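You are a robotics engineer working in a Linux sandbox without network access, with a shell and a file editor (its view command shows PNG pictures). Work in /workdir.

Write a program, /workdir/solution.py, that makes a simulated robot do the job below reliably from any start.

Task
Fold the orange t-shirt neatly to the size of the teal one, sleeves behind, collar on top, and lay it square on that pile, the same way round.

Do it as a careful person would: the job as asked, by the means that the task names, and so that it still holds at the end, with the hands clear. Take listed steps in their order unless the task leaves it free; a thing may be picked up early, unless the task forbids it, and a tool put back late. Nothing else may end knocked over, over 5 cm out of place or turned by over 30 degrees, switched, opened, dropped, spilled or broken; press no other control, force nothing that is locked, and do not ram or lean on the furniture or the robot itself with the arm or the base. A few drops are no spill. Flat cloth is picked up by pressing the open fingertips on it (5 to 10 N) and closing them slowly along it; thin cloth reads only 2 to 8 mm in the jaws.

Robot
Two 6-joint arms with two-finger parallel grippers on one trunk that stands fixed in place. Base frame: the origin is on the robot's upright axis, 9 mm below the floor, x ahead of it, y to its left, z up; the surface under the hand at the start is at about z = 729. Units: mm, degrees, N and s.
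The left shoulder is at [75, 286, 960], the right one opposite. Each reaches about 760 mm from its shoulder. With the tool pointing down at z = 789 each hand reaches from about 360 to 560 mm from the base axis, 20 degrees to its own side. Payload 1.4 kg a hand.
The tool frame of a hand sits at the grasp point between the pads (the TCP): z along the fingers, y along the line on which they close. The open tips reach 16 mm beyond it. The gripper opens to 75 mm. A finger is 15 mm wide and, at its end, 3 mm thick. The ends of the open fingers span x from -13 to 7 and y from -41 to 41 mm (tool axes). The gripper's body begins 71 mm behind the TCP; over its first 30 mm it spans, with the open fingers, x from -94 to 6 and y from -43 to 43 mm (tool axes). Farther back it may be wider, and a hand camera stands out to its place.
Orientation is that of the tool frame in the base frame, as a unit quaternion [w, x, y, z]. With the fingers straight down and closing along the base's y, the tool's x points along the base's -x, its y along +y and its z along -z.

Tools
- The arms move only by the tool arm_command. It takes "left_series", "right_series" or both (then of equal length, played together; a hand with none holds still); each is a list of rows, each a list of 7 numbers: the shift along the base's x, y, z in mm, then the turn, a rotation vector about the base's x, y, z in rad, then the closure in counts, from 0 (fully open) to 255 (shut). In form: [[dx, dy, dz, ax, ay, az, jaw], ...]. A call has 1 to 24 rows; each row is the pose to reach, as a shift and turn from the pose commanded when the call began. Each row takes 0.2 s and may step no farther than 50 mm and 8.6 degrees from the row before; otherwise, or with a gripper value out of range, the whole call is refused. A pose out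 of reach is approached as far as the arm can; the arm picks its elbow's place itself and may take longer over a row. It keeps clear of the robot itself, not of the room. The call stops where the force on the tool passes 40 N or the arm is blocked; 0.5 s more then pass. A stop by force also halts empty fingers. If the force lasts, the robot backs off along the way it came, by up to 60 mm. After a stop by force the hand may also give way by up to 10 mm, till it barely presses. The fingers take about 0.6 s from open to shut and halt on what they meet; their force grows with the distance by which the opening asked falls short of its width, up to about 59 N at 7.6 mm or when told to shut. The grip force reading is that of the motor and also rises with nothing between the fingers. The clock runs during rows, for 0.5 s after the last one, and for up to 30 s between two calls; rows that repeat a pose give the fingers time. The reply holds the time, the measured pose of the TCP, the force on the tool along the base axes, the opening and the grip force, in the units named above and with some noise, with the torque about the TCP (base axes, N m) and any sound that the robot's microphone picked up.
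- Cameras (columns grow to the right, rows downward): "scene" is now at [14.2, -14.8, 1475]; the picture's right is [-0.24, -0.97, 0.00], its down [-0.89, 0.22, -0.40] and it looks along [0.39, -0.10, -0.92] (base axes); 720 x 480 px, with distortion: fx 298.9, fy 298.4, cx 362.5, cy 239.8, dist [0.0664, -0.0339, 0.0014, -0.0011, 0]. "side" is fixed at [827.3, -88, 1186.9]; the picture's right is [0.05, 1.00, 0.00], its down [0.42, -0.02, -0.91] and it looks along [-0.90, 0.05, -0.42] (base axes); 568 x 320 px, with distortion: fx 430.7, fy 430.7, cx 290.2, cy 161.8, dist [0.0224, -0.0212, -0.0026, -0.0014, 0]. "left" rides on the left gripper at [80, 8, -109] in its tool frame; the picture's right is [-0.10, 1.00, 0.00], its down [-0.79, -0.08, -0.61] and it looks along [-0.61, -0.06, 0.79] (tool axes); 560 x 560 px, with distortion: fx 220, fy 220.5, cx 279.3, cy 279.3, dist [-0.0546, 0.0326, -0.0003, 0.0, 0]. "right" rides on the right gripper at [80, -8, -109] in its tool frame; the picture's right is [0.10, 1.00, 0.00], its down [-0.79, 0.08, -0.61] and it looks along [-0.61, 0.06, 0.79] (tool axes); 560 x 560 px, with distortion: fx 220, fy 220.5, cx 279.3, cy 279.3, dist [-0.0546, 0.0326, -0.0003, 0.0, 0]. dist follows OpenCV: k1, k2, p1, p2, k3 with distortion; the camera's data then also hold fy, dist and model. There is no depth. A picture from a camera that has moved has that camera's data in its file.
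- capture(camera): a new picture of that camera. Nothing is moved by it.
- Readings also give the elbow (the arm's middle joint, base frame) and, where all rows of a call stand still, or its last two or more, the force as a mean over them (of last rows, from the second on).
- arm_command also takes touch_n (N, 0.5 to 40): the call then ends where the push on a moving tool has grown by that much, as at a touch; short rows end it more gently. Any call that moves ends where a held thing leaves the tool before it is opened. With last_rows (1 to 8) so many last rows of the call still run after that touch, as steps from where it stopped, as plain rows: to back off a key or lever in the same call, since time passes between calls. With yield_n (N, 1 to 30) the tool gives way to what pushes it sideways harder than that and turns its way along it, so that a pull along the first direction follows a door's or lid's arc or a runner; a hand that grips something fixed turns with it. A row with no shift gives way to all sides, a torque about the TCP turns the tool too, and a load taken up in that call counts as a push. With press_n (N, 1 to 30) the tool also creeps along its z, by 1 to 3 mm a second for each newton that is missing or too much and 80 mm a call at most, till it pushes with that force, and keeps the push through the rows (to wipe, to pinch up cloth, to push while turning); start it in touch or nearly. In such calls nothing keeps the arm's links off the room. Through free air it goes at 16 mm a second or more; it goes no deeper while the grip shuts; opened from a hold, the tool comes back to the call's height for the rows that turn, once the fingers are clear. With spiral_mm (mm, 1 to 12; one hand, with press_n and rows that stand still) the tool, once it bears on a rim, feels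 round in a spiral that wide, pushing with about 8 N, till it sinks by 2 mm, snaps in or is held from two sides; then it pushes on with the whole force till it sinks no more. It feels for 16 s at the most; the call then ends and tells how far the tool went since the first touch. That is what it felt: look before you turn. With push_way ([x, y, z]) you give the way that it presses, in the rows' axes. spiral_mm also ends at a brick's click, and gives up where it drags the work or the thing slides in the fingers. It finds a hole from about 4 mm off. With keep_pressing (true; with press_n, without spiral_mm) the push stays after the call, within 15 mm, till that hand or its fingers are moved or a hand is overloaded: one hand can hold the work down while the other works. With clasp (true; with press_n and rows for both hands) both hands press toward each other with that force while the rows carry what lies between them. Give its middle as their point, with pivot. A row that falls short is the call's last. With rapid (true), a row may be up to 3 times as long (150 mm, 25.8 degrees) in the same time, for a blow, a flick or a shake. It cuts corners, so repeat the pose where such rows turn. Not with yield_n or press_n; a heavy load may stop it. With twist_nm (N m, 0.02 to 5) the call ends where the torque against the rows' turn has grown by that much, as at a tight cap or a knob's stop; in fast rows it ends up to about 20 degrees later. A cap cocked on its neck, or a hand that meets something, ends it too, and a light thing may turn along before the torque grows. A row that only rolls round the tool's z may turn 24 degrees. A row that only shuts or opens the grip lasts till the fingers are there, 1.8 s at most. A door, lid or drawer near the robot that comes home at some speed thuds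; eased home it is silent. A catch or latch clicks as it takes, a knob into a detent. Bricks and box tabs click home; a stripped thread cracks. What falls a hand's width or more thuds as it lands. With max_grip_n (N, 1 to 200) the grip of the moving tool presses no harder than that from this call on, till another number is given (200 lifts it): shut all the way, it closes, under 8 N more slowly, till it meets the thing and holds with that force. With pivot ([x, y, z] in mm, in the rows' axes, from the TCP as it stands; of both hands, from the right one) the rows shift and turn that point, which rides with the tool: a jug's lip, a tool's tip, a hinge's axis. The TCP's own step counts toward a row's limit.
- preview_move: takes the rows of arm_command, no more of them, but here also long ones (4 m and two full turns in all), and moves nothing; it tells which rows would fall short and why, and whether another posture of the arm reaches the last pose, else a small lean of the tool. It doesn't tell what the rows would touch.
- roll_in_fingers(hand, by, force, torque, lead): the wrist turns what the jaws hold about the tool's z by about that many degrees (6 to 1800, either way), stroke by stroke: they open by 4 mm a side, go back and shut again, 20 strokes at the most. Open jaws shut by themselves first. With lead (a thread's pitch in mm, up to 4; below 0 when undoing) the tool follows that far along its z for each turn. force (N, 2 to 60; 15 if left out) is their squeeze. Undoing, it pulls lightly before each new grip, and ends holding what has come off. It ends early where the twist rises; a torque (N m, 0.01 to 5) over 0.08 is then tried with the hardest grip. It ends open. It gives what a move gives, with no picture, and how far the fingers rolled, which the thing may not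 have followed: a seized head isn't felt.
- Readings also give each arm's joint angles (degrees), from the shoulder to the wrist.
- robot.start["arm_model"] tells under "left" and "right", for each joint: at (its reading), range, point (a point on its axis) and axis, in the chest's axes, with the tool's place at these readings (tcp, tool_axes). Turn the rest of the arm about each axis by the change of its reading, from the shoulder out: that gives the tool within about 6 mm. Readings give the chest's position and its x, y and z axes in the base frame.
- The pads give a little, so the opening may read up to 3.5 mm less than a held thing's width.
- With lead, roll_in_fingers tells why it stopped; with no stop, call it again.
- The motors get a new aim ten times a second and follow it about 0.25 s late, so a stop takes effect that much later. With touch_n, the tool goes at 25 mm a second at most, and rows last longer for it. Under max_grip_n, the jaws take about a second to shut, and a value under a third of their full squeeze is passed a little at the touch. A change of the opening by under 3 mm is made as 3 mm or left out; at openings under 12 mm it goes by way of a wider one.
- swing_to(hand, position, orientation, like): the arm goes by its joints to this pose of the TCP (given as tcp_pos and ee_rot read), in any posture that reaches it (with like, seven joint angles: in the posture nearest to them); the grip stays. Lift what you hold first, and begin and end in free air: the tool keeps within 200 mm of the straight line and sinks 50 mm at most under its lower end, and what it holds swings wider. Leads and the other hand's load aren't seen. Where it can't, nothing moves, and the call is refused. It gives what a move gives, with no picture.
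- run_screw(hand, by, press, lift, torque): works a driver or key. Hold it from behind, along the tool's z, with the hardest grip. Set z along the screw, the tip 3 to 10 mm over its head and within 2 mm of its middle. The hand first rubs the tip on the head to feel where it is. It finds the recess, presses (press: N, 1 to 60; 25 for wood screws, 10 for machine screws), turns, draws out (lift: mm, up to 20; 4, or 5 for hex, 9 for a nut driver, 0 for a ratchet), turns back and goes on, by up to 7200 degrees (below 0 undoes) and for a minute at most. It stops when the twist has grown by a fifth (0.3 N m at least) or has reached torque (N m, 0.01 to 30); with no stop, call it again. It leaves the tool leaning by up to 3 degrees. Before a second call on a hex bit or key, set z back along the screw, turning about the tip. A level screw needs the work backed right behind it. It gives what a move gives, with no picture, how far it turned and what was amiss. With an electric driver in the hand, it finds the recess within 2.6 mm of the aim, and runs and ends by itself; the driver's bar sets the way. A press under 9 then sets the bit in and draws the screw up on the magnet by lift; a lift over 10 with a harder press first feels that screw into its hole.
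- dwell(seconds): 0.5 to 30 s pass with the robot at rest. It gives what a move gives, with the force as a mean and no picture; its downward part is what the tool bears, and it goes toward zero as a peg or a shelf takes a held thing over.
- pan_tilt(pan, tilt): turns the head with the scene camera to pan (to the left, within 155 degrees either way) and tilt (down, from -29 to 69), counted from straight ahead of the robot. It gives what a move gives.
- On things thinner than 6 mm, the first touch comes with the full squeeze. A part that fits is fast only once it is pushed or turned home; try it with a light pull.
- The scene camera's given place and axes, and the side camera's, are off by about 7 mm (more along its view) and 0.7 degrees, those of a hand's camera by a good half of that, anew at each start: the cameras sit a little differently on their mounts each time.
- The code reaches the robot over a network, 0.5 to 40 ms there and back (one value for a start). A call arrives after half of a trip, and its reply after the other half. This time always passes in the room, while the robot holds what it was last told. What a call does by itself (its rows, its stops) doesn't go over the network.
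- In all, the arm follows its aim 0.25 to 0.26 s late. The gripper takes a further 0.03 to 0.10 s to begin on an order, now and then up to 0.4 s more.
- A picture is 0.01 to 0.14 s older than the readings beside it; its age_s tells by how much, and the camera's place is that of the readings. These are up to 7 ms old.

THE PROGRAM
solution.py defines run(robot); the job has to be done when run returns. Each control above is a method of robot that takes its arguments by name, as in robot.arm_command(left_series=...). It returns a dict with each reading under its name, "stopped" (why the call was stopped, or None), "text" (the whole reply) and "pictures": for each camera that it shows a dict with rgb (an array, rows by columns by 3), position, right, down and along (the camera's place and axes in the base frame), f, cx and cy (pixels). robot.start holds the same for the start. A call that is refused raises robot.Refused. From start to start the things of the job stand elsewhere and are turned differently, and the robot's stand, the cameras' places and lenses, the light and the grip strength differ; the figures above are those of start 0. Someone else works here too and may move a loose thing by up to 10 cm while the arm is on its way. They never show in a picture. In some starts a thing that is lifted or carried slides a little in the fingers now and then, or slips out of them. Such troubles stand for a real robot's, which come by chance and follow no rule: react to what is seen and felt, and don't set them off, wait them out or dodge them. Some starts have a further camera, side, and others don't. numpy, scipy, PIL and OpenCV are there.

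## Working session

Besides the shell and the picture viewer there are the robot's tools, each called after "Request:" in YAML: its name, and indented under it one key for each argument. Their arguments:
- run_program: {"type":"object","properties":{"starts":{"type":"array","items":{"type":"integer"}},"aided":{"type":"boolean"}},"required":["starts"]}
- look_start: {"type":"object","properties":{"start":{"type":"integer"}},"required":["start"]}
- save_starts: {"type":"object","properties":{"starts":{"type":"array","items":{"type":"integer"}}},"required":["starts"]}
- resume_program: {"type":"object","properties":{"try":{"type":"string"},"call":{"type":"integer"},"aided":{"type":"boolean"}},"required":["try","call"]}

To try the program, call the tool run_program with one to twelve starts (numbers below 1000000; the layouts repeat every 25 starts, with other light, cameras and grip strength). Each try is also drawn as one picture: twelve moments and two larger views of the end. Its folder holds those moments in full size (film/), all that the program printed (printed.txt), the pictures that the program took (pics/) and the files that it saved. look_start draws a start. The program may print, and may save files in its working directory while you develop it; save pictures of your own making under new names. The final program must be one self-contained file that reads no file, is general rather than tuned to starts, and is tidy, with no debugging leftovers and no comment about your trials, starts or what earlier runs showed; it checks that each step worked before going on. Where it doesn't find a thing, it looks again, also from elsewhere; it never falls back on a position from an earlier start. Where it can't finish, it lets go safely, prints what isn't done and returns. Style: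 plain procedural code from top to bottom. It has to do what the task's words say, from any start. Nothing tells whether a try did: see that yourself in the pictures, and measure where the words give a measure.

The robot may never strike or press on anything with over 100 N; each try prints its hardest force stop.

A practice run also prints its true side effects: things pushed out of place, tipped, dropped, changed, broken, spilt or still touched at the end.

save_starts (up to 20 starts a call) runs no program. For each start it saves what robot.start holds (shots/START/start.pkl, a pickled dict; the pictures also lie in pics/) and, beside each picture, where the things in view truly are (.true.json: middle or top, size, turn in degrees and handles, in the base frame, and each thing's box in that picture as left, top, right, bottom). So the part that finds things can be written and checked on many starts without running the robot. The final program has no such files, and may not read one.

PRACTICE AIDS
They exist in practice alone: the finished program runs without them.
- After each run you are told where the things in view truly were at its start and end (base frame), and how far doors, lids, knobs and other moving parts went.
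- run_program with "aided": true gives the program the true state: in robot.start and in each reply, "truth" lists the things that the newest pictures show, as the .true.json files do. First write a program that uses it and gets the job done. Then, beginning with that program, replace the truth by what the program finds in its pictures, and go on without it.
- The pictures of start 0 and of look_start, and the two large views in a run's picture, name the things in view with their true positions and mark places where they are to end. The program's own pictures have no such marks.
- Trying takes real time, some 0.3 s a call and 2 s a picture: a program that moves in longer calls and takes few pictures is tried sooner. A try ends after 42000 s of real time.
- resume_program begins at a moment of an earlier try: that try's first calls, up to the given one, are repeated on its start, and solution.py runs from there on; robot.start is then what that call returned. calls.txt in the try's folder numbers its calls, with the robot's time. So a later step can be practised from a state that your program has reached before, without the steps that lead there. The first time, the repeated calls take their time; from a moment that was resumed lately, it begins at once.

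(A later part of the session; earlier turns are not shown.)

```bash
cd /workdir/dev; cat b_vision.py
```

```text
# ---------------------------------------------------------------- seeing
# Pictures are redrawn as plan views: GRID holds the place on the table of each of their cells.

CELL = 2.0
CORNER = np.array([-200.0, -1000.0])
GRID = CORNER + CELL * np.stack(np.meshgrid(np.arange(750), np.arange(1000)), -1)


def project(picture, points):
    """The pixels at which a camera sees these points."""
    d = np.asarray(points, float) - picture["position"]
    depth = np.maximum(d @ picture["along"], 1e-3)
    x, y = d @ picture["right"] / depth, d @ picture["down"] / depth
    k1, k2, p1, p2, k3 = picture.get("dist", np.zeros(5))
    r2 = x * x + y * y
    radial = 1 + k1 * r2 + k2 * r2 ** 2 + k3 * r2 ** 3
    u = x * radial + 2 * p1 * x * y + p2 * (r2 + 2 * x * x)
    v = y * radial + p1 * (r2 + 2 * y * y) + 2 * p2 * x * y
    pixels = np.stack([picture["f"] * u + picture["cx"], picture.get("fy", picture["f"]) * v + picture["cy"]], -1)
    pixels[r2 > 2.6] = -1000
    return pixels


def resample(picture, places, height):
    """The colours that the picture shows at a grid of places on a level plane."""
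    pixels = project(picture, np.dstack([places, np.full(places.shape[:2], height)])).astype(np.float32)
    return cv2.remap(picture["rgb"], pixels[..., 0], pixels[..., 1], cv2.INTER_LINEAR).astype(np.float32)


def corrected(picture, fix):
    """The picture with its camera shifted and turned by fix, given in the camera's own axes."""
    axes = np.stack([picture["right"], picture["down"], picture["along"]], -1)
    right, down, along = (axes @ Rotation.from_rotvec(fix[3:6], degrees=True).as_matrix()).T
    return dict(picture, position=picture["position"] + axes @ fix[:3], right=right, down=down, along=along)


def balanced(picture):
    """The picture without its colour cast, judged by the grey table ahead of the robot."""
    colours = resample(picture, every(np.arange(300, 800, 10), np.arange(-400, 400, 10))[None], 720)[0]
    grey = np.median(colours[np.ptp(colours, axis=1) < 0.3 * (colours.max(1) - 50)], 0)
    return dict(picture, rgb=(picture["rgb"] * (grey.mean() / grey)).astype(np.float32))


def look(job):
    return balanced(corrected(job["robot"].capture(camera="scene")["pictures"]["scene"], job["camera_fix"]))


def find_fingertip(picture, pos, rot, side):
    """Where one open fingertip should be, the pixel at which it shows, and how clearly it does."""
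    tip = pos + rot @ [5, side * 39, 15]
    end, root = project(picture, [tip, pos + rot @ [-12, side * 43, -25]])
    along = unit(end - root)
    back = -np.arange(1.0, 7.0)
    flank = 2 - back / 4
    probes = (np.outer(np.r_[back, back, back, 1.5, 2.5], along)
              + np.outer(np.r_[0 * back, flank, -flank, 0, 0], [-along[1], along[0]]))
    shifts = np.arange(-15, 15.1, 0.5)
    tries = end + np.stack(np.meshgrid(shifts, shifts), -1).reshape(-1, 2)
    light = np.log(picture["rgb"].max(-1).astype(np.float32) + 25)
    seen = ndimage.map_coordinates(light, (tries[:, None] + probes).T[::-1], order=1, mode="nearest")
    finger, one_side, other_side, beyond = np.split(seen, [6, 12, 18])
    score = (np.minimum(one_side, other_side) - finger).mean(0) + beyond.min(0) - finger[:2].mean(0)
    return tip, tries[score.argmax()], score.max()


def is_orange(rgb):
    red, green, blue = np.moveaxis(rgb, -1, 0)
    return (red - blue > np.minimum(0.2 * (red + blue + 20), 58)) & (red > np.minimum(1.03 * green, 220))


def is_teal(rgb):
    red, green, blue = np.moveaxis(rgb, -1, 0)
    return (green - red > 0.12 * (green + red + 20)) & (abs(green - blue) < 0.55 * (green - red)) & (green > 90)


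def behind_shelf(picture, places, height):
    """Which places the shelf hides from the scene camera, with a margin."""
    eye = picture["position"]
    share = (eye[2] - SHELF_MIDDLE[2] - SHELF_HALF[2]) / (eye[2] - height)
    return (abs(eye[:2] + share * (places - eye[:2]) - SHELF_MIDDLE[:2]) < SHELF_HALF[:2] + 22).all(-1)


def largest_outline(mask, least_area):
    contours = cv2.findContours(mask.astype(np.uint8), cv2.RETR_EXTERNAL, cv2.CHAIN_APPROX_NONE)[0]
    contours = [c for c in contours if cv2.contourArea(c) * CELL ** 2 > least_area]
    return CORNER + CELL * max(contours, key=cv2.contourArea)[:, 0] if contours else None


def distance_to(points, polygon):
    """How far each point is from the polygon's edge."""
    edges = np.roll(polygon, -1, 0) - polygon
    offsets = points[:, None] - polygon
    share = np.clip((offsets * edges).sum(-1) / ((edges ** 2).sum(-1) + 1e-9), 0, 1)
    return np.linalg.norm(offsets - share[..., None] * edges, axis=-1).min(1)


def outside_box(places, pose, size):
    """How far places lie outside a rectangle about a pose; negative inside it."""
    beyond = abs(local(places, pose)) - np.asarray(size) / 2
    return np.linalg.norm(over(beyond), axis=-1) - over(-beyond.max(-1))


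def mirrored(half):
    half = np.array(half, float)
    return np.vstack([half, half[::-1] * [-1, 1]])


TABLE_SIZE = (1275.0, 700.0)
PILE_HEIGHT = 42.0
PILE_SIZE = np.array([187.0, 227.0])
FOLDED_SHAPE = mirrored([(45, -111), (81, -106), (87, -40), (88, 76), (82, 86), (61, 93), (49, 103), (39, 96), (15, 92)])


def find_pile(job, picture):
    """The pile's pose (its middle and the heading of its collar), or None. Once known, it may be partly covered."""
    height = job["table_z"] + PILE_HEIGHT - 8
    view = resample(picture, GRID, height)
    outline = largest_outline(is_teal(view), 5000)
    if outline is None:
        return None
    columns, rows = np.round((outline - CORNER) / CELL).astype(int).T
    covered = cv2.dilate(cv2.erode(is_orange(view).astype(np.uint8), np.ones((5, 5))), np.ones((15, 15)))
    edge = outline[~behind_shelf(picture, outline, height) & (covered[rows, columns] == 0)][::2]
    if len(edge) < 40:
        return None
    known = job["pile"]

    def misses(pose):
        change = [] if known is None else (pose - known) / [40, 40, 3]
        return np.r_[distance_to(local(edge, pose), FOLDED_SHAPE), change]

    guesses = [np.r_[edge.mean(0) - shift * way(angle), angle if known is None else known[2]]
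               for angle in range(0, 360, 30) for shift in (0, 60)]
    best = min((least_squares(misses, guess, loss="cauchy", f_scale=3, max_nfev=30) for guess in guesses),
               key=lambda fit: fit.cost)
    return np.r_[best.x[:2], wrap(best.x[2])] if np.percentile(best.fun, 75) < 8 else None


def find_table(job, picture):
    """The pose of the table-sized rectangle that best covers the plain surface round the pile."""
    steps = 8.0 * np.arange(-170, 171)
    offsets = np.stack(np.meshgrid(steps, steps), -1)
    places = job["pile"][:2] + offsets
    view = resample(dict(picture, rgb=cv2.GaussianBlur(picture["rgb"], (0, 0), 1.5)), places, job["table_z"])
    seen = view.any(-1) & ~behind_shelf(picture, places, job["table_z"])
    light = np.log(view + 20)
    tint = light - light.mean(-1, keepdims=True)
    near_pile = seen & ~is_orange(view) & (abs(outside_box(places, job["pile"], PILE_SIZE) - 90) < 40)
    off_tint = np.linalg.norm(tint - np.median(tint[near_pile], 0), axis=-1)
    grain = ndimage.uniform_filter(np.hypot(*np.gradient(light.mean(-1))), 3)
    plain = np.exp(-(off_tint / 0.05) ** 2 - (grain / 0.03) ** 2)
    plain = np.where(seen, plain, 0.4).astype(np.float32)
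    best_score, best_pose = -1.0, None
    for angle in np.arange(-90, 90, 1.0):
        cells = ((placed(offsets, [0, 0, angle]) - steps[0]) / 8).astype(np.float32)
        score = cv2.blur(cv2.remap(plain, cells[..., 0], cells[..., 1], cv2.INTER_LINEAR),
                         [round(size / 8) for size in TABLE_SIZE], borderType=cv2.BORDER_CONSTANT)
        if score.max() > best_score:
            middle = placed(offsets.reshape(-1, 2)[score.argmax()], np.r_[job["pile"][:2], angle])
            best_score, best_pose = score.max(), np.r_[middle, angle]
    return best_pose


def find_shirt(job, picture, height=6.0):
    """The outline of the orange shirt, taken to lie this high over the table, or None."""
    on_table = outside_box(GRID, job["table"], TABLE_SIZE) < 15
    mask = is_orange(resample(picture, GRID, job["table_z"] + height)) & on_table
    return largest_outline(ndimage.binary_opening(mask, np.ones((2, 2))), 3000)


# The flat shirt: u to the left of its middle line, v up from the hem.
SHIRT_LENGTH, SHIRT_WIDTH = 428.0, 302.0
NECK_MARKS = mirrored([(6, -12), (18, -11), (29, -9), (39, -4), (47, 0), (54, -7), (62, -15), (76, -19), (92, -23),
                       (108, -27)])


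def find_neck(outline, expected, marks=NECK_MARKS):
    """The pose between the two points of the collar, near the expected one; their distance; and the misfit."""
    polygon = cv2.approxPolyDP(outline.astype(np.float32), 1.2, True)[:, 0]

    def misses(guess):
        widening, left_slope, right_slope = guess[3:]
        u, v = marks.T
        points = np.c_[u + widening * np.clip(u / 47, -1, 1), v + (left_slope * over(u, 60) + right_slope * over(-u, 60)) / 50]
        return np.r_[distance_to(placed(points, guess), polygon), guess[3:] / 3, (guess[2] - expected[2]) / 4,
                     np.full(4, local(guess[:2], expected)[0] / 16)]

    guesses = [np.r_[placed([u, edge_along(outline, expected, u, True) + 10], expected), expected[2], 0, 0, 0]
               for u in range(-45, 46, 15)]
    best = min((least_squares(misses, guess, loss="soft_l1", f_scale=3, max_nfev=30) for guess in guesses),
               key=lambda fit: fit.cost)
    return best.x[:3], 94 + 2 * best.x[3], best.cost


def collar_mark(picture, neck, height):
    """How clearly the deep seam of the front collar shows below the pose between the collar's points."""
    across, down = np.meshgrid(np.arange(-100.0, 101, 2), np.arange(0.0, 141, 2))
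    light = np.log(resample(picture, placed(np.dstack([across, -down]), neck), height).sum(-1) + 10)
    dark = cv2.GaussianBlur(light, (0, 0), 2.5) - cv2.GaussianBlur(light, (0, 0), 1)
    dark = np.tanh(dark / (3 * np.median(abs(dark[15:, 20:-20])) + 1e-4))
    marks = []
    for width, depth in itertools.product((19, 21, 23, 25), (18, 24, 30)):
        seam = np.zeros((19, 51), np.float32)
        cv2.ellipse(seam, (25, 18 - depth), (width, depth), 0, 0, 180, 1.0)
        marks.append(cv2.matchTemplate(dark, seam / seam.sum(), cv2.TM_CCORR)[10:26, 19:32].max())
    return max(marks)


def find_corners(outline):
    """The outline's outward corners and, for each, the direction that leads into the cloth."""
    ahead, behind = (unit(np.roll(outline, shift, 0) - outline) for shift in (14, -14))
    sharpness = ndimage.gaussian_filter1d((ahead * behind).sum(-1), 1.5, mode="wrap")
    inward = unit(ahead + behind)
    peaks = (sharpness > -0.72) & (sharpness == ndimage.maximum_filter1d(sharpness, 17, mode="wrap"))
    return [(outline[k], inward[k]) for k in np.flatnonzero(peaks)
            if depth_in(outline, outline[k] + 8 * inward[k]) > 0]


def depth_in(outline, place):
    return cv2.pointPolygonTest(outline.astype(np.float32), place.tolist(), True)


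def farthest(outline, headings):
    """The outline's farthest point in each of these directions."""
    return outline[np.argmax(outline @ way(headings).T, 0)]


def lower_corners(outline, down):
    """Both ends of the edge that lies farthest this way, or, if that is no whole edge, the farthest point alone."""
    ends = farthest(outline, [down - 35, down + 35])
    if np.linalg.norm(ends[0] - ends[1]) < 235 or min(bulge(outline, ends)) < -20:
        return farthest(outline, [down])
    return farthest(outline, heading(ends[0] - ends[1]) + np.array([45, 135]))


def bulge(outline, ends):
    """How far the outline stands out beyond the straight line between two of its points."""
    return [depth_in(outline, place) for place in np.linspace(*ends, 9)]


def edge_along(outline, pose, u, far):
    """Where the line at u of this frame meets the outline at its near or far end (as v)."""
    points = local(outline, pose)
    crossing = points[abs(points[:, 0] - u) < abs(points[:, 0] - u).min() + 3, 1]
    return crossing.max() if far else crossing.min()


def sides_at(outline, pose, levels):
    """The right and left edge (as u) of the outline at each level v of this frame."""
    u, v = local(outline, pose).T
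    bands = [u[abs(v - level) < abs(v - level).min() + 4] for level in levels]
    return np.array([(band.min(), band.max()) for band in bands])
```

```bash
cd /workdir/dev; cat c_hands.py
```

```text
# ---------------------------------------------------------------- handling cloth
# A route is a list of points (u, v, height over the table) for a fingertip, in the frame of a pose.

def every(*values):
    """All combinations of the values, one to a row."""
    return np.stack(np.meshgrid(*values), -1).reshape(-1, len(values)).astype(float)


WRIST_ANGLES = every(np.arange(-49, 106, 7), np.arange(-36, 37, 12), np.arange(-110, 111, 10))
WRIST_TURNS = tool_rot(0, WRIST_ANGLES[:, 0], WRIST_ANGLES[:, 1]) @ turned(UP, WRIST_ANGLES[:, 2])
GRIP_YAWS, GRIP_LEANS = every(np.arange(-180, 180, 5), np.arange(-35, 46, 5)).T
GRIP_ROTS = tool_rot(GRIP_YAWS, GRIP_LEANS)
CLEARANCE = 22.0  # between the arms
OUT_OF_REACH = 260.0  # grips that cost more are not tried
LAY_POSES = every(np.arange(180, 761, 20), np.arange(-420, 421, 20), np.arange(-180, 180, 5))


def above(job, place, height):
    return at(place, job["table_z"] + height)


def strain(job, hand, tip, rots):
    """A penalty for orientations that bring a joint near its end or the hand near shelf, table or pile."""
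    pos = tip - rots @ TIP
    balls, radii = ball_places(pos, rots), HAND_BALLS[:, 3]
    shelf = np.linalg.norm(over(abs(balls - SHELF_MIDDLE), SHELF_HALF), axis=-1) - radii
    ground = job["table_z"] + PILE_HEIGHT * (outside_box(balls[..., :2], job["pile"], PILE_SIZE) < radii)
    height = (balls[..., 2] - radii - ground)[..., 2:]
    return 40 * over(4, joint_room(hand, pos, rots)) + 20 * over(24, shelf.min(-1)) + 20 * over(4, height.min(-1))


def orientations(job, hand, tip, wished, other, care=10):
    """The orientations that a hand can take at a place, and their costs beside the other hand's stance."""
    options = np.concatenate([turned(UP, heading(tip - BASE[hand])) @ WRIST_TURNS, wished[None]])
    cost = strain(job, hand, tip, options) + angle_between(options, wished)[:, 0]
    room = room_between(arm_balls(hand, tip - options @ TIP, options), arm_balls(OTHER[hand], *other[:2]))
    return options, cost + care * (over(-room) + 0.3 * over(CLEARANCE, room))


def reachable_path(job, hand, wishes, other_path, care):
    """Stances that follow the wished fingertip places exactly and their orientations as well as the arm can."""
    rots, cost, layers = job["aim"][hand][1][None], np.zeros(1), []
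    for (tip, wished, _), other in zip(wishes, other_path):
        options, own = orientations(job, hand, tip, wished, other, care)
        near = np.argsort(own + 20 * over(angle_between(options, rots[cost.argmin()])[:, 0], 45))[:350]
        step = angle_between(options[near], rots)
        total = cost + 0.08 * step ** 2 + 5 * over(step, 20) + 1000 * over(step, 45)
        rots, cost = options[near], total.min(1) + own[near]
        layers.append((rots, total.argmin(1)))
    choice, path = cost.argmin(), []
    for (tip, _, gap), (rots, before) in zip(wishes[::-1], layers[::-1]):
        path.insert(0, stance_at(tip, rots[choice], gap))
        choice = before[choice]
    return path


def carry(job, waypoints, steps):
    """Takes the fingertips through waypoints (place, wished orientation), each leg at its step per row."""
    wishes = {hand: [(tip_of(job["aim"][hand]), *job["aim"][hand][1:])] for hand in waypoints}
    for leg, step in enumerate(steps):
        goals = {hand: (*points[leg], job["aim"][hand][2]) for hand, points in waypoints.items()}
        count = max(rows_needed(wishes[hand][-1], goals[hand], step, 12) for hand in goals)
        for hand in goals:
            wishes[hand] += line(wishes[hand][-1], goals[hand], count)
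    paths = {hand: [stance_at(*wish) for wish in path[1:]] for hand, path in wishes.items()}
    for hand, care in list(zip(2 * list(wishes), (1, 10, 10)))[2 - len(wishes):]:
        other_path = paths.get(OTHER[hand], itertools.repeat(job["aim"][OTHER[hand]]))
        paths[hand] = reachable_path(job, hand, wishes[hand][1:], other_path, care)
    return play(job, paths)


def shut_hands(job):
    return [hand for hand in HANDS if job["aim"][hand][2] == 0]


def holds(job, hand):
    return job["aim"][hand][2] == 0 and job["reply"][hand + "_grip_width"] > 0.6


def follow(job, pose, routes, rots, steps):
    """Carries the cloth along routes. False if a hand lost it or was stopped."""
    waypoints = {hand: [(above(job, place, max(point[2], ground_at(job, place) + 12)), rots[hand])
                        for place, point in zip(placed(route, pose), route)] for hand, route in routes.items()}
    return carry(job, waypoints, steps) and all(holds(job, hand) for hand in routes)


def give_of(hand, place):
    """How the soft arm gives at this place, outward and up, under a push of about 7 N."""
    outward = place - BASE[hand][:2]
    distance = np.linalg.norm(outward)
    return at(np.interp(distance, [300, 480, 600, 660], [3, 8, 23, 29]) * unit(outward), 19 * (distance / 450) ** 2)


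def pressing_cost(job, hand, place):
    """For each of GRIP_ROTS, a penalty for coming down at this place and pressing there."""
    tip = above(job, place, ground_at(job, place))
    return (strain(job, hand, tip, GRIP_ROTS) + strain(job, hand, tip + 50 * UP, GRIP_ROTS) + 0.02 * GRIP_LEANS ** 2
            + 40 * over(1, joint_room(hand, tip - give_of(hand, place) - GRIP_ROTS @ TIP, GRIP_ROTS)))


def choose_grips(job, spots, weight):
    """For each hand's (place, heading to close along): the cost and the grips (place, orientation)."""
    options = {hand: (np.zeros(1), None, arm_balls(hand, *job["aim"][hand][:2])[None]) for hand in HANDS}
    for hand, (place, axis) in spots.items():
        tip = above(job, place, ground_at(job, place))
        cost = (pressing_cost(job, hand, place) + weight * abs(wrap(2 * (GRIP_YAWS + 90 - axis))) / 2
                + 0.1 * abs(wrap(GRIP_YAWS + SIDE[hand] * 50)))
        best = np.argsort(cost)[:250]
        options[hand] = cost[best], GRIP_ROTS[best], arm_balls(hand, tip - GRIP_ROTS[best] @ TIP, GRIP_ROTS[best])
    left, right = options.values()
    total = left[0][:, None] + right[0] + 10 * over(CLEARANCE, room_between(left[2][:, None], right[2]))
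    if len(spots) == 2:
        total += 4 * over(spots["right"][0][1] - spots["left"][0][1], 70)
    picks = dict(zip(HANDS, np.unravel_index(total.argmin(), total.shape)))
    return total.min(), {hand: (spots[hand][0], options[hand][1][picks[hand]]) for hand in spots}


def grips_for(job, spots, weight):
    """Gives one or two spots to the hands that suit them best, in the spots' order. None if out of reach."""
    cost, grips = cheapest(choose_grips(job, dict(zip(hands, spots)), weight)
                           for hands in itertools.permutations(HANDS, len(spots)))
    return grips if cost < OUT_OF_REACH else None


def crossing_cost(left, right, room=190):
    """A penalty for places of the two hands at which one comes near or across the other's arm."""
    cost = 0
    for hand, own, other in (("left", left, right), ("right", right, left)):
        arm = unit(own - BASE[hand][:2])
        apart = other - own
        aside = SIDE[hand] * (arm[..., 1] * apart[..., 0] - arm[..., 0] * apart[..., 1])
        cost = cost + 3 * over(room, np.where((arm * apart).sum(-1) > 0, np.linalg.norm(apart, axis=-1), aside))
    return cost


def reach_cost(hand, places, height=None):
    """A penalty for places where a hand can hardly hold cloth at this height, or (no height) pinch it."""
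    far = 590 if height is None else np.interp(height, [0, 100, 240, 430, 560], [670, 720, 745, 725, 660])
    distance = np.linalg.norm(places - BASE[hand][:2], axis=-1)
    near = 275 if height is None else np.interp(height, [100, 400], [245, 210])
    return (0.3 * over(distance, far - 60) + 2 * over(distance, far) + 6 * over(distance, far + 30)
            + 3 * over(near, places[..., 0]) + 2 * over(near, distance))


def free_room(job, places):
    """How far places are from the table's edge and from the pile."""
    return np.minimum(-outside_box(places, job["table"], TABLE_SIZE), outside_box(places, job["pile"], PILE_SIZE))


def ground_cost(job, footprint, poses=LAY_POSES):
    """For each pose, a penalty for points (u, v) of the cloth that come near the pile or the table's edge."""
    cost = 0
    for point in footprint:
        places = placed(point, poses)
        overhang = outside_box(places, job["table"], TABLE_SIZE)
        cost = (cost + over(40, outside_box(places, job["pile"], PILE_SIZE)) ** 2
                + 0.3 * over(30 + overhang) ** 2 + over(overhang) ** 2)
    return np.sqrt(cost)


def route_cost(routes, room=180):
    """For each of LAY_POSES, a penalty for routes that the hands can hardly follow; no height means a pinch."""
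    cost = 0
    for points in zip(*routes.values()):
        places = {hand: placed(point, LAY_POSES) for hand, point in zip(routes, points)}
        cost = cost + sum(reach_cost(hand, places[hand], *point[2:]) for hand, point in zip(routes, points))
        if len(places) == 2:
            cost += crossing_cost(places["left"], places["right"], room)
    return cost


def side_by_side(hands, span, profile):
    """Routes of two hands, the first on the left, along a profile of (v, height)."""
    return {hand: [(side * span / 2, *point) for point in profile] for hand, side in zip(hands, (1, -1))}


def cheapest(choices):
    return min(choices, key=lambda choice: choice[0])


def ground_at(job, place):
    return PILE_HEIGHT if outside_box(place, job["pile"], PILE_SIZE) < 10 else 0.0


def firm_ground(job, place):
    """Whether a hand can press here, clear of the edges of the table and the pile."""
    return outside_box(place, job["table"], TABLE_SIZE) < -15 and not -20 < outside_box(place, job["pile"], PILE_SIZE) < 24


def hover(job, grips, gap):
    """Brings the hands over their grips, opened by gap. False if the robot stopped on the way."""
    goals = {hand: stance_at(above(job, place, 135), rot, gap) for hand, (place, rot) in grips.items()}
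    for hand, (place, rot) in grips.items():
        tip, other = tip_of(goals[hand]), goals.get(OTHER[hand], job["aim"][OTHER[hand]])
        options, cost = orientations(job, hand, tip, rot, other)
        goals[hand] = stance_at(tip, options[cost.argmin()], gap)
    return travel(job, goals)


def bite(job):
    """How far inside an edge to pinch: farther after each miss."""
    return 13.0 + 2 * min(job["misses"], 3)


def pinch(job, grips, gap=46):
    """Presses the open fingertips on the cloth and shuts them. True if every hand holds it.

    After a miss the fingers open wider, press harder and rock to one side or the other.
    """
    gap, force = gap + 4 * min(job["misses"], 3), 1 + 0.15 * min(job["misses"], 3)
    rock = turned([1, 0, 0], (0, 6, -6)[job["misses"] % 3])
    if not hover(job, grips, gap):
        park(job)
        return False
    waypoints, pressed = {}, {}
    for hand, (place, rot) in grips.items():
        ground = above(job, place, ground_at(job, place))
        waypoints[hand] = [(ground + height * UP, rot) for height in (50, 24)]
        pressed[hand] = [stance_at(ground + height * UP - push * force * give_of(hand, place), rot @ rock, gap)
                         for height, push in ((16, 0), (9, 0), (3, 0), (3, 0.5), (3, 1))]
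    if carry(job, waypoints, [45, 26]):
        play(job, pressed)
        if not job["reply"]["stopped"] and set_gap(job, grips, 0) and all(holds(job, hand) for hand in grips):
            job["misses"] = 0
            return True
    job["misses"] += 1
    let_go(job, grips)
    return False


def let_go(job, hands, gap=40):
    """Opens the hands, draws them up out of the cloth and parks both arms."""
    set_gap(job, hands, gap)
    waypoints = {}
    for hand in hands:
        tip, rot = tip_of(job["aim"][hand]), job["aim"][hand][1]
        clear = tip + 60 * unit(UP - rot[:, 2])
        waypoints[hand] = [(clear, rot), (np.maximum(clear, [290, -np.inf, job["table_z"] + 170]), rot)]
    carry(job, waypoints, [25, 60])
    park(job)
```

```bash
cd /workdir/dev; cat d_steps.py
```

```text
# ---------------------------------------------------------------- getting to know the place

def search(job, find):
    """Looks for something, turning the head if it doesn't show straight ahead. Gives it and the picture."""
    for pan, tilt in [(0, 60), (-35, 60), (35, 60), (0, 45), (-70, 55), (70, 55)]:
        if job["head"] != (pan, tilt):
            job["reply"] = job["robot"].pan_tilt(pan=pan, tilt=tilt)
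            job["head"] = (pan, tilt)
        picture = look(job)
        found = find(job, picture)
        if found is not None:
            break
    return found, picture


def see_shirt(job, height=6.0):
    """The outline of the shirt, taken to lie this high, and the picture. Also notes where the pile is now."""
    outline, picture = search(job, lambda job, picture: find_shirt(job, picture, height))
    if outline is None:
        raise LookupError("the orange t-shirt was not found")
    if not shut_hands(job) and depth_in(outline, job["pile"][:2]) < -40:
        pile = find_pile(job, picture)
        if pile is not None:
            if np.linalg.norm(pile - job["pile"]) > 10:
                job["plans"] = None
            job["pile"] = pile
    return outline, picture


def feel_table(job, outline):
    """Finds the table's height by lowering a hand on a bare spot until it is held up."""
    spots = every(np.arange(320, 561, 20), np.arange(-500, 501, 20))
    room = np.minimum(free_room(job, spots), [-depth_in(outline, spot) for spot in spots])
    costs = np.array([abs(np.linalg.norm(spots - BASE[hand][:2], axis=-1) - 440) + 5 * over(100, room) for hand in HANDS])
    which, k = np.unravel_index(costs.argmin(), costs.shape)
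    hand, spot = HANDS[which], spots[k]
    rot = tool_rot(heading(spot - BASE[hand][:2]), 15)
    travel(job, {hand: stance_at(above(job, spot, 140), rot, 30)})
    play(job, {hand: [stance_at(above(job, spot, height), rot, 30) for height in (100, 65, 45, 36, 28, 20, 12)]})
    for start in range(4, -60, -16):
        play(job, {hand: [stance_at(above(job, spot, height), rot, 30) for height in (start, start - 8)]})
        reached = tip_of(measured(job, hand))[2]
        if job["reply"]["stopped"] or reached > tip_of(job["aim"][hand])[2] + 12:
            job["table_z"] = reached - 5
            break
    let_go(job, [hand])


def calibrate_camera(job, outline):
    """Finds how the scene camera sits on its mount by showing it the fingertips over the table."""
    sightings = []
    for x, y, yaw in [(400, 580, 35), (340, 350, 10), (570, 290, 0), (490, 110, 0), (310, 130, 0)]:
        places = {hand: np.array([x, SIDE[hand] * y]) for hand in HANDS}
        rots = {hand: tool_rot(SIDE[hand] * yaw, np.interp(x, [400, 570], [0, 15])) for hand in HANDS}
        high = {hand: stance_at(above(job, places[hand], 145), rots[hand], 75) for hand in HANDS}
        travel(job, high)
        picture = look(job)
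        sightings += [find_fingertip(picture, *measured(job, hand), -SIDE[hand]) for hand in HANDS]
        low = {hand: stance_at(above(job, places[hand], 70), rots[hand], 75)
               for hand in HANDS if depth_in(outline, places[hand]) < -70}
        if low:
            play(job, {hand: line(high[hand], low[hand], 3) for hand in low})
            picture = look(job)
            sightings += [find_fingertip(picture, *measured(job, hand), -SIDE[hand]) for hand in low]
            travel(job, high)
    park(job)
    tips, pixels, scores = map(np.array, zip(*sightings))
    weights = np.clip(scores - 0.5, 0, 1)[:, None]

    def misses(fix):
        return np.r_[(weights * (project(corrected(picture, fix), tips) - pixels)).ravel(),
                     fix / [6, 6, 10, 0.6, 0.6, 0.6]]

    job["camera_fix"] = least_squares(misses, np.zeros(6), loss="soft_l1").x


def survey(job):
    """Finds the pile, the table and its height."""
    for calibrated in (False, True):
        job["pile"], picture = search(job, find_pile)
        if job["pile"] is None:
            raise LookupError("the pile of folded shirts was not found")
        job["table"] = find_table(job, picture)
        if not calibrated:
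            outline, _ = see_shirt(job)
            feel_table(job, outline)
            calibrate_camera(job, outline)


# ---------------------------------------------------------------- spreading the shirt out

def turned_grips(grips, hands, pose):
    """The grips' orientations, set upright, once they are side by side in the pose's frame, the first on the left."""
    first, second = (grips[hand][0] for hand in hands)
    turn = pose[2] + 90 - heading(first - second)
    return {hand: tool_rot(heading(rot[:, 1]) - 90 + turn) for hand, (_, rot) in grips.items()}


def lift_taut(job, grips, height):
    """Lifts two grips over the table and draws them apart until the cloth is taut. Gives their span, or None."""
    left, right = (grips[hand][0] for hand in HANDS)
    span = np.linalg.norm(left - right) - 15
    poses = every(np.arange(400, 561, 20), np.arange(-120, 121, 20), np.arange(-20, 21, 5))
    edge = sum(over(60 + outside_box(placed([u, 0], poses), job["table"], TABLE_SIZE)) for u in (-220, 0, 220))
    pose = poses[np.argmin(edge + np.linalg.norm((poses - [460, 0, 0]) * [1, 1, 4], axis=-1) ** 2 / 150)]
    raised = {hand: [(above(job, place, rise), rot) for rise in (60, 160)] for hand, (place, rot) in grips.items()}
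    rots = turned_grips(grips, HANDS, pose)
    for hand in HANDS:
        raised[hand].append((above(job, placed([SIDE[hand] * span / 2, 0], pose), height), rots[hand]))
    holding = carry(job, raised, [35, 55, 70])
    while holding and span < 600:
        reached = np.linalg.norm(tip_of(measured(job, "left")) - tip_of(measured(job, "right")))
        if span - reached > 22:
            return reached - 0.35 * (span - reached)
        span += 40
        rots = {hand: job["aim"][hand][1] for hand in HANDS}
        holding = follow(job, pose, {hand: [(SIDE[hand] * span / 2, 0, height)] for hand in HANDS}, rots, [40])
    return None


def trail_out(job, hand):
    """Lifts the shirt by one hand and, keeping hold, lays it drawn out so that the other hand can reach its end."""
    route = [(0, 330, 560), (0, 400, 500), (0, 40, 70), (0, 0, 40)]
    cost = (route_cost({hand: route}) + 2 * ground_cost(job, every([-50, 50], [0, 150, 300, 450]))
            + route_cost({hand: 2 * route[-1:], OTHER[hand]: [(0, 320), (0, 450)]}))
    pose = LAY_POSES[cost.argmin()]
    tip, rot = tip_of(job["aim"][hand]), tool_rot(heading(pose[:2] - BASE[hand][:2]), 15)
    rise = (*local(tip[:2], pose), max(200, tip[2] - job["table_z"]))
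    job["down"] = pose[2]
    if not follow(job, pose, {hand: [rise] + route}, {hand: rot}, [50, 70, 30, 55, 25]):
        let_go(job, [hand])


def set_down(job):
    """After a slip or a stop: lays down what is still held and parks the arms."""
    holding = [hand for hand in HANDS if holds(job, hand)][:1]
    idle = [hand for hand in HANDS if hand not in holding]
    if not holding:
        let_go(job, shut_hands(job) or HANDS)
        return
    let_go(job, idle)
    trail_out(job, holding[0])


def hanging_outline(job, span):
    """The outline of the hanging shirt: x down from the hands, y toward the left one."""
    left, right = (tip_of(measured(job, hand)) for hand in HANDS)
    middle, (drop, across) = (left + right) / 2, np.moveaxis(GRID, -1, 0)
    view = resample(look(job), middle[:2] + across[..., None] * unit(left - right)[:2], middle[2] - drop)
    mask = is_orange(view) & (drop > 0) & (drop < 430) & (abs(across) < span / 2 + 50)
    outline = largest_outline(ndimage.binary_opening(mask, iterations=8), 15000)
    return every([0, 330], [-150, 150])[[0, 1, 3, 2]] if outline is None else outline


def corner_grips(job, outline):
    """Grips on two far-apart corners, by preference on such as hung low before; or None."""
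    spots = [(corner + (bite(job) + 6) * inward, heading(inward)) for corner, inward in find_corners(outline)]
    spots = [spot for spot in spots if firm_ground(job, spot[0])]
    down = np.zeros(2) if job["down"] is None else way(job["down"])

    def length(pair):
        return np.linalg.norm(pair[0][0] - pair[1][0])

    pairs = list(itertools.combinations(spots, 2))
    pairs = [pair for pair in pairs if length(pair) > np.clip(0.75 * max(map(length, pairs)), 150, 250)]
    pairs.sort(key=lambda pair: length(pair) + max(place @ down for place, _ in pair), reverse=True)
    return next(filter(None, (grips_for(job, pair, 0.3) for pair in pairs)), None)


def lower_grips(job, outline, kept):
    """Grips on what hung lowest before the shirt was laid down, or None; and whether they may be on the hem."""
    if job["down"] is None or job["misses"] > 3:
        return None, False
    corners = lower_corners(outline, job["down"])
    if len(corners) + len(kept) != 2:
        return None, False
    if kept:
        near = outline[np.linalg.norm(outline - corners, axis=-1) < 45]
        inwards, orders = heading(near.mean(0) - corners - 3 * way(job["down"])), [[OTHER[hand] for hand in kept]]
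    else:
        inwards, orders = heading(corners[0] - corners[-1]) - np.array([135, 45]), itertools.permutations(HANDS)
    spots = list(zip(corners + (bite(job) + 8) * way(inwards), inwards))
    cost, grips = cheapest(choose_grips(job, dict(zip(hands, spots)), 0.3) for hands in orders)
    if cost > OUT_OF_REACH or not all(firm_ground(job, place) for place, _ in spots):
        return None, False
    return grips, not kept and max(bulge(outline, corners)) < 30


def plan_open_lay(job, span, outline):
    """The pose and the routes by which the hanging shirt is laid flat with its lower corners within reach."""
    drop, choices = outline[:, 0].max(), []
    profile = [(drop + 45, drop + 70), (drop + 35, drop + 25), (60, 55), (30, 18), (0, 12)]
    footprint = np.r_[outline[::len(outline) // 20 + 1], [outline.mean(0), (0, span / 2), (0, -span / 2)]]
    for hands in itertools.permutations(HANDS):
        to_frame = np.array([[0, 1], [SIDE[hands[0]], 0]])
        routes = side_by_side(hands, span, profile)
        corners = 1.05 * farthest(outline, [-40, 40]) @ to_frame
        cost = (route_cost(routes) + 8 * ground_cost(job, footprint @ to_frame)
                + 2 * route_cost({hands[int(u < 0)]: [(u, v)] for u, v in corners})
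                + sum(3 * over(80, free_room(job, placed(corner, LAY_POSES))) for corner in corners))
        choices.append((cost.min(), LAY_POSES[cost.argmin()], routes))
    return cheapest(choices)[1:]


def lay_open(job, grips, span):
    """Lays the hanging shirt flat. If only one corner hung low, the hand that is farther from it keeps its hold."""
    pose, routes = plan_open_lay(job, span, hanging_outline(job, span))
    if not follow(job, pose, routes, turned_grips(grips, routes, pose), [60, 20, 50, 30, 20]):
        set_down(job)
        return
    corners, keeper = lower_corners(see_shirt(job)[0], pose[2]), None
    if len(corners) == 1:
        keeper = max(HANDS, key=lambda hand: np.linalg.norm(placed(routes[hand][-1], pose) - corners[0]))
        if job["keepers"][-2:] == [keeper, keeper]:
            keeper = OTHER[keeper]
    print("PLAN open", pose, corners.ravel(), keeper)
    job["keepers"].append(keeper)
    job["down"] = pose[2]
    let_go(job, [hand for hand in HANDS if hand != keeper])


def draw_nearer(job, outline):
    """Takes the outermost bit of the shirt that one hand can reach and trails it out between the arms."""
    middle = outline.mean(0)
    edges = sorted(outline[::8], key=lambda place: -np.linalg.norm(place - middle))
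    for deeper, edge in itertools.product((6, 40), edges):
        inward = unit(middle - edge)
        place = edge + (bite(job) + deeper) * inward
        grips = firm_ground(job, place) and grips_for(job, [(place, heading(inward))], 0.3)
        if grips:
            if pinch(job, grips):
                trail_out(job, *grips)
            return


def take_by_hem(job):
    """Lifts the shirt by its hem and gives the grips and their span; or spreads it out further and gives None."""
    outline, _ = see_shirt(job)
    print("STEP")
    kept = {hand: (tip_of(job["aim"][hand])[:2], job["aim"][hand][1]) for hand in shut_hands(job)}
    grips, by_hem = lower_grips(job, outline, kept)
    if kept and not grips:
        let_go(job, kept)
        return None
    grips = grips or corner_grips(job, outline)
    if not grips:
        draw_nearer(job, outline)
    elif pinch(job, grips):
        grips.update(kept)
        job["down"] = None
        span = lift_taut(job, grips, 500 if by_hem else 480)
        if span is None:
            set_down(job)
        elif by_hem and 255 < span < 330:
            return grips, min(span, 292)
        else:
            lay_open(job, grips, span)
    return None
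```

```bash
cd /workdir/dev; cat e_fold.py
```

```text
# ---------------------------------------------------------------- folding the sides
# The shirt hangs by the corners of its hem and its top is laid down. One hand, the keeper, holds on to its corner;
# the other takes the shoulder on that side. Laid face down by these two, that side falls over the back.
# In both lays the first of the hands is on the pose's left; side is 1 if that one is the keeper, else -1.

COLLAR_LAY = [(130, 490), (55, 420), (-50, 380), (-150, 330), (-240, 272), (-310, 220)]
SIDE_LAY = [(420, 405), (70, 50), (35, 18), (0, 12)]
SIDE_SPAN = 372.0  # from the hem's corner to the grip on the shoulder
SHOULDER_GRIP = 99.0  # from the middle line
KEEPER_REST = np.array([185.0, -300.0, 130.0])
FRONT, UNCLEAR, BACK = 1, 0, -1  # which face of the shirt is up
FLIP_COST = 150.0  # for a side lay that leaves the front up and has to be repeated from the other side


def arc(start, end, rise):
    """A route over which an edge is turned from one point (u, v) to another."""
    turns = np.linspace(0, np.pi, 7)[1:]
    return np.c_[start + np.outer(1 - np.cos(turns), np.subtract(end, start)) / 2, 14 + rise * over(np.sin(turns)) ** 1.6]


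def turn_over(job, grips, pose, routes, onward):
    """Carries an edge over and lets go of it while moving onward, which uncurls it. False if it was lost before."""
    rots = {hand: rot for hand, (_, rot) in grips.items()}
    done = follow(job, pose, routes, rots, [28] * len(routes["left"]))
    if done:
        set_gap(job, HANDS, 24)
        follow(job, pose, {hand: route[-1] + onward + np.outer([0, 40], UP) for hand, route in routes.items()}, rots, [15, 25])
    let_go(job, HANDS, 24)
    return done


def plan_lays(job):
    """For each order of the hands and each keeper: the cost and the best pose of the collar's lay, and of the side's."""
    if job["plans"]:
        return job["plans"]
    collar_lays, side_lays = {}, {}
    top = np.r_[every([-170, -60, 60, 170], [0, -120]), every([-120, 0, 120], [70, -200])]
    body = np.r_[every([-225, -120, -15, 90, 190], [5, 100, 190, 280]), [(-165, 350), (-90, 320)]]
    askew_to_camera = over(abs((LAY_POSES[:, :2] * way(LAY_POSES[:, 2] + 90)).sum(-1)), 40)
    top_cost = 4 * ground_cost(job, top) + 1.5 * askew_to_camera
    for side in (1, -1):
        body_cost = 6 * ground_cost(job, body * [side, 1])
        for hands in itertools.permutations(HANDS):
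            keeper, other = hands[::side]
            cost = (top_cost + 0.7 * route_cost(side_by_side(hands, SHIRT_WIDTH, COLLAR_LAY))
                    + 2 * route_cost({keeper: [KEEPER_REST * [side, 1, 1]], other: [(side * SHOULDER_GRIP, -50)]}))
            collar_lays[hands, keeper] = cost.min(), LAY_POSES[cost.argmin()]
            cost = (body_cost + route_cost(side_by_side(hands, SIDE_SPAN, SIDE_LAY[::3]))
                    + 2 * route_cost({keeper: [(side * 160, 270)], other: [(-side * 155, 330)]}))
            side_lays[hands, keeper] = cost.min(), LAY_POSES[cost.argmin()]
    job["plans"] = collar_lays, side_lays
    return job["plans"]


def choose_side_lay(job, hands, keeper, face):
    """After this lay of the collar: the cost, the hands' order and the pose of the side's lay, and the face then up."""
    choices = []
    for order, next_face in ((hands, -face), (hands[::-1], face)):
        cost, pose = plan_lays(job)[1][order, keeper]
        choices.append((cost + FLIP_COST * (next_face == FRONT), order, pose, next_face))
    return cheapest(choices)


def lay_collar(job, grips, span):
    """Lays the shirt's top down. Gives the hands' order, the keeper, the pose and the face that is up; or None."""
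    wished = tuple(grips)
    for attempt in range(2):
        _, hands, keeper, pose = cheapest(
            (cost + choose_side_lay(job, hands, keeper, FRONT)[0] + 150 * (hands != wished), hands, keeper, pose)
            for (hands, keeper), (cost, pose) in plan_lays(job)[0].items())
        upright = turned_grips(grips, hands, pose)
        splayed = {hand: turned(at(way(pose[2]), 0), tilt) @ upright[hand] for hand, tilt in zip(hands, (-25, 25))}
        if not (follow(job, pose, side_by_side(hands, span, COLLAR_LAY[:1]), upright, [45])
                and follow(job, pose, side_by_side(hands, span, COLLAR_LAY[1:]), splayed, [35, 40, 40, 40, 35])):
            set_down(job)
            return None
        outline, picture = see_shirt(job)
        neck, width, misfit = find_neck(outline, pose)
        mark = collar_mark(picture, neck, job["table_z"] + 6)
        print("PLAN collar %.0f w%.0f m%.2f" % (misfit, width, mark), np.r_[placed([0, -100], neck), neck[2]], local(neck[:2], pose), pose, keeper)
        if misfit < 60 and 72 < width < 116 and not 0.4 < mark < 0.5:
            return hands, keeper, pose, FRONT if mark > 0.45 else BACK
        if attempt > 0 and misfit < 105:
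            return hands, keeper, pose, UNCLEAR
        carry(job, {hand: [(above(job, tip_of(job["aim"][hand]), 490), upright[hand])] for hand in HANDS}, [55])
        wished = hands[::-1] if mark < 0.4 else hands
    lay_open(job, grips, span)
    return None


def shoulder_spot(job, outline, neck, side):
    """The place on the shoulder where its side is to fold, and the heading to close along."""
    u = side * SHOULDER_GRIP
    return placed([u, np.clip(edge_along(outline, neck, u, True), -55, -10) - bite(job) - 4], neck), neck[2] + 90


def take_shoulder(job, hand, side, pose):
    """Pinches the shoulder of the top that was laid at this pose. Gives the grip, or None."""
    for _ in range(4):
        outline, _ = see_shirt(job)
        neck, width, cost = find_neck(outline, pose)
        print("PLAN neck %.0f w%.0f" % (cost, width), np.r_[placed([0, -100], neck), neck[2]], local(neck[:2], pose))
        cost, grips = choose_grips(job, {hand: shoulder_spot(job, outline, neck, side)}, 2.0)
        if cost < OUT_OF_REACH and pinch(job, grips, 42):
            return grips[hand]
    return None


def lay_side(job, grips, hands, side, pose):
    """Lifts the shirt by hem corner and shoulder, lays it flat and turns that corner in. False if a hand lost it."""
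    raised = {hand: [(above(job, place, max(height, tip_of(job["aim"][hand])[2] - job["table_z"])), rot)
                     for height in (60, 190, 330)] for hand, (place, rot) in grips.items()}
    rots, corner = turned_grips(grips, hands, pose), np.array([side * SIDE_SPAN / 2, 0])
    done = (carry(job, raised, [35, 55, 55])
            and follow(job, pose, side_by_side(hands, SIDE_SPAN, SIDE_LAY[:1]), rots, [45])
            and follow(job, pose, side_by_side(hands, SIDE_SPAN, SIDE_LAY[1:]), rots, [65, 30, 20])
            and follow(job, pose, {hands[::side][0]: arc(corner, corner + [-side * 2, 110], 52)}, rots, [25] * 6))
    if done:
        let_go(job, HANDS, 34)
    else:
        set_down(job)
    return done


def measure_half_folded(outline, side, pose):
    """Of the shirt as the side's lay leaves it: the neck's pose, or None; how far from the middle line the fold runs."""
    expected = np.r_[placed([-side * 230, 90], pose), pose[2] - side * 95]
    neck, _, misfit = find_neck(outline, expected, NECK_MARKS[side * NECK_MARKS[:, 0] > -70])
    corner = outline[np.argmax(local(outline, neck) @ [side, -1])]
    neck[2] = heading(neck[:2] - corner + side * SHIRT_WIDTH / 2 * way(neck[2] + 90))
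    fold = -(side * sides_at(outline, neck, [-70, -130, -190, -370])).min(1)
    print("PLAN S1 %.0f" % misfit, np.r_[placed([side * 60, -210], neck), neck[2]], fold, local(corner, neck))
    return (neck if misfit < 60 and local(corner, neck)[1] < 45 - SHIRT_LENGTH else None), fold


def take_open_side(job, hands, side, pose):
    """Pinches the hem's corner and the shoulder on the side that lies open. Gives the grips, or None."""
    keeper, other = hands[::side]
    for _ in range(3):
        outline, _ = see_shirt(job)
        neck, _ = measure_half_folded(outline, side, pose)
        if neck is None:
            break
        inward = neck[2] - side * 45
        corner = farthest(outline, inward + 180) + (bite(job) + 8) * way(inward)
        cost, grips = choose_grips(job, {keeper: (corner, inward), other: shoulder_spot(job, outline, neck, side)}, 1.0)
        if cost < OUT_OF_REACH and pinch(job, grips, 42):
            return grips
    return None


def fold_first_side(job, grips, hands, keeper, pose, face):
    """Lays the shirt face down with one side over its back. Gives the hands' order, the side and the pose; or None."""
    side = 1 if hands[0] == keeper else -1
    rest, rots = KEEPER_REST * [side, 1, 1], turned_grips(grips, hands, pose)
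    let_go(job, [OTHER[keeper]])
    shoulder = follow(job, pose, {keeper: [rest]}, rots, [40]) and take_shoulder(job, OTHER[keeper], side, pose)
    if not shoulder:
        set_down(job)
        return None
    grips = {keeper: (placed(rest, pose), rots[keeper]), OTHER[keeper]: shoulder}
    _, hands, pose, face = choose_side_lay(job, hands, keeper, face)
    side = 1 if hands[0] == keeper else -1
    for lays in range(1, 5):
        if not grips or not lay_side(job, grips, hands, side, pose):
            break
        outline, picture = see_shirt(job)
        neck, fold = measure_half_folded(outline, side, pose)
        if neck is not None:
            print("PLAN face", face, collar_mark(picture, neck, job["table_z"] + 6))
            if collar_mark(picture, neck, job["table_z"] + 6) > (0.6 if face == BACK else 0.45):
                face = FRONT
            elif face == BACK and 66 < fold[:3].mean() < 104:
                return hands, side, pose
        grips, face = lays < 4 and take_open_side(job, hands, side, pose), BACK if face == FRONT else FRONT
        job["down"] = None if grips else pose[2]
    return None


def fold_second_side(job, hands, side, pose):
    """Turns the other sleeve and side over the back. Gives the heading of the collar, or None."""
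    keeper, other = hands[::side]
    for _ in range(3):
        outline, _ = see_shirt(job)
        neck, first_fold = measure_half_folded(outline, side, pose)
        if neck is None:
            break
        points = local(outline, neck) * [side, 1]
        tip, corner = (points[np.argmax(points @ outward)] for outward in ([1, 0.45], [1, -1]))
        starts = {other: tip - bite(job) * np.array([1.4, 0.8]), keeper: corner - bite(job) * np.array([1.4, -1.0])}
        folds = {other: np.clip(186 - first_fold[:3].mean(), 90, 112), keeper: np.clip(174 - first_fold[3], 92, 106)}
        cost, grips = choose_grips(job, {hand: (placed(start * [side, 1], neck), neck[2] + 90)
                                         for hand, start in starts.items()}, 0.3)
        if cost < OUT_OF_REACH and pinch(job, grips, 42):
            routes = {hand: arc((u, v), (2 * folds[hand] - u, v), 0.85 * (u - folds[hand])) * [side, 1, 1]
                      for hand, (u, v) in starts.items()}
            return neck[2] if turn_over(job, grips, neck, routes, [-side * 45, 0, 8]) else None
    return None


# ---------------------------------------------------------------- folding in half

HALF_SPAN = 120.0
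HALF_LINE = -234.0  # the grips on the shoulders are mirrored in this line
HALF_FOLD = np.array([(0.04, 52), (0.16, 112), (0.34, 147), (0.56, 140), (0.79, 91), (0.95, 43), (1, 30)])  # share, height
STRIP_MARKS = [(0, -85), (0, -335)]  # where the strip is pressed to slide it
STRIP_MIDDLE, FOLDED_MIDDLE = (0, -210), (0, -345)


def measure_strip(outline, collar):
    """The pose of the strip's collar end, in line with the middles of both its ends; None if it is no neat strip."""
    pose = np.r_[outline.mean(0), collar]
    levels = np.array([-395.0, -370, -345, -110, -85, -60])
    for _ in range(3):
        pose[:2] = placed([0, local(outline, pose)[:, 1].max()], pose)
        slope, offset = np.polyfit(levels, sides_at(outline, pose, levels).mean(1), 1)
        pose = np.r_[placed([offset, 0], pose), pose[2] + np.degrees(np.arctan(slope))]
    width, length = np.ptp(local(outline, pose), axis=0)
    print("PLAN strip %.0f %.0f" % (width, length), np.r_[placed([0, -210], pose), pose[2]], np.ptp(sides_at(outline, pose, np.arange(-60, -401, -40)), axis=1))
    return pose if 150 < width < 210 and abs(length - SHIRT_LENGTH) < 35 else None


def between(start, goal, share, pivot=(0.0, 0.0)):
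    """The pose part of the way to the goal, if the point pivot of the frame goes straight."""
    angle = start[..., 2] + share * wrap(goal[..., 2] - start[..., 2])
    middle = (1 - share) * placed(pivot, start) + share * placed(pivot, goal)
    origin = placed(np.negative(pivot), np.concatenate([middle, angle[..., None]], -1))
    return np.concatenate([origin, angle[..., None]], -1)


def pressing_rots(job, hand, mark, poses):
    """The cost and the orientations in which a hand stays on a point of the cloth as this passes through poses."""
    places = placed(mark, poses)
    turns = np.round((poses[:, 2] - poses[0, 2]) / 5).astype(int)
    order = np.array([np.roll(np.arange(len(GRIP_ROTS)).reshape(-1, 72), -turn, 1) for turn in turns])
    costs = np.array([pressing_cost(job, hand, place)[picks] for place, picks in zip(places, order)])
    total = costs.min(1).mean(0) + 0.1 * abs(wrap(2 * (GRIP_YAWS[:72] - poses[0, 2])))
    yaw = total.argmin()
    return total[yaw], [GRIP_ROTS[picks[cost[:, yaw].argmin(), yaw]] for picks, cost in zip(order, costs)]


def slide(job, marks, poses):
    """Presses open fingertips on points of the folded shirt and slides it, as it lies, through the poses."""
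    waypoints = {}
    for hand, mark in marks.items():
        places, rots = placed(mark, poses), pressing_rots(job, hand, mark, poses)[1]
        ground = ground_at(job, places[0])
        waypoints[hand] = ([(above(job, places[0], ground + 40), rots[0])]
                           + [(above(job, place, ground + 8) - 0.3 * give_of(hand, place), rot)
                              for place, rot in zip(places, rots)]
                           + [(above(job, places[-1], ground + height), rots[-1]) for height in (6, 40, 130)])
    grips = {hand: (points[0][0][:2], points[0][1]) for hand, points in waypoints.items()}
    if hover(job, grips, 75) and carry(job, waypoints, [40, 10] + [15] * (len(poses) - 1) + [2, 18, 50]):
        park(job)
    else:
        let_go(job, marks, 75)


def plan_half_fold(job, strip, marks):
    """The best pose of the strip for carrying its collar away from the robot, over its hem."""
    footprint = every([-95, 0, 95], np.linspace(0, -440, 5))
    beside = plan_draw(job)[0]
    cost = (route_cost(side_by_side(HANDS[::-1], HALF_SPAN, [(-38, 0), (-425, 30), (-470, 30)]), 116)
            + 0.5 * route_cost({hand: [(*mark, 0)] for hand, mark in marks.items()}, 140)
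            + 0.5 * abs(wrap(LAY_POSES[:, 2] - 180)) + 10 * over(abs(wrap(LAY_POSES[:, 2] - strip[2])), 125)
            + 0.15 * np.linalg.norm(placed(FOLDED_MIDDLE, LAY_POSES) - beside[:2], axis=-1)
            + sum(8 * over(15, free_room(job, placed((u, 0), LAY_POSES))) for u in (-70, 70)))
    for share, weight in ((0.25, 2), (0.5, 2), (0.75, 2), (1, 6)):
        cost += weight * ground_cost(job, footprint, between(strip, LAY_POSES, share, STRIP_MIDDLE))
    return LAY_POSES[cost.argmin()]


def fold_in_half(job, collar, ends):
    """Slides the strip to where both hands have room and folds it in half. Gives the collar's new heading, or None."""
    marks = dict(zip(ends, STRIP_MARKS))
    strip = measure_strip(see_shirt(job, 12)[0], collar)
    if strip is None:
        return None
    goal = plan_half_fold(job, strip, marks)
    slide(job, marks, np.array([between(strip, goal, share, STRIP_MIDDLE) for share in np.linspace(0, 1, 8)]))
    for _ in range(3):
        outline, _ = see_shirt(job, 12)
        strip = measure_strip(outline, goal[2])
        if strip is None:
            break
        starts = {hand: (u, np.clip(edge_along(outline, strip, u, True), -25, -10) - bite(job) - 3)
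                  for hand, u in zip(HANDS, (-HALF_SPAN / 2, HALF_SPAN / 2))}
        cost, grips = choose_grips(job, {hand: (placed(start, strip), strip[2]) for hand, start in starts.items()}, 1.0)
        outer_finger_lower = turned(at(way(strip[2] + 90), 0), 5)
        if cost < OUT_OF_REACH and pinch(job, {hand: (place, outer_finger_lower @ rot) for hand, (place, rot) in grips.items()}, 44):
            routes = {hand: np.array([(u, v + 2 * share * (HALF_LINE - v), height) for share, height in HALF_FOLD])
                      for hand, (u, v) in starts.items()}
            return strip[2] + 180 if turn_over(job, grips, strip, routes, [0, -48, -6]) else None
    return None
```

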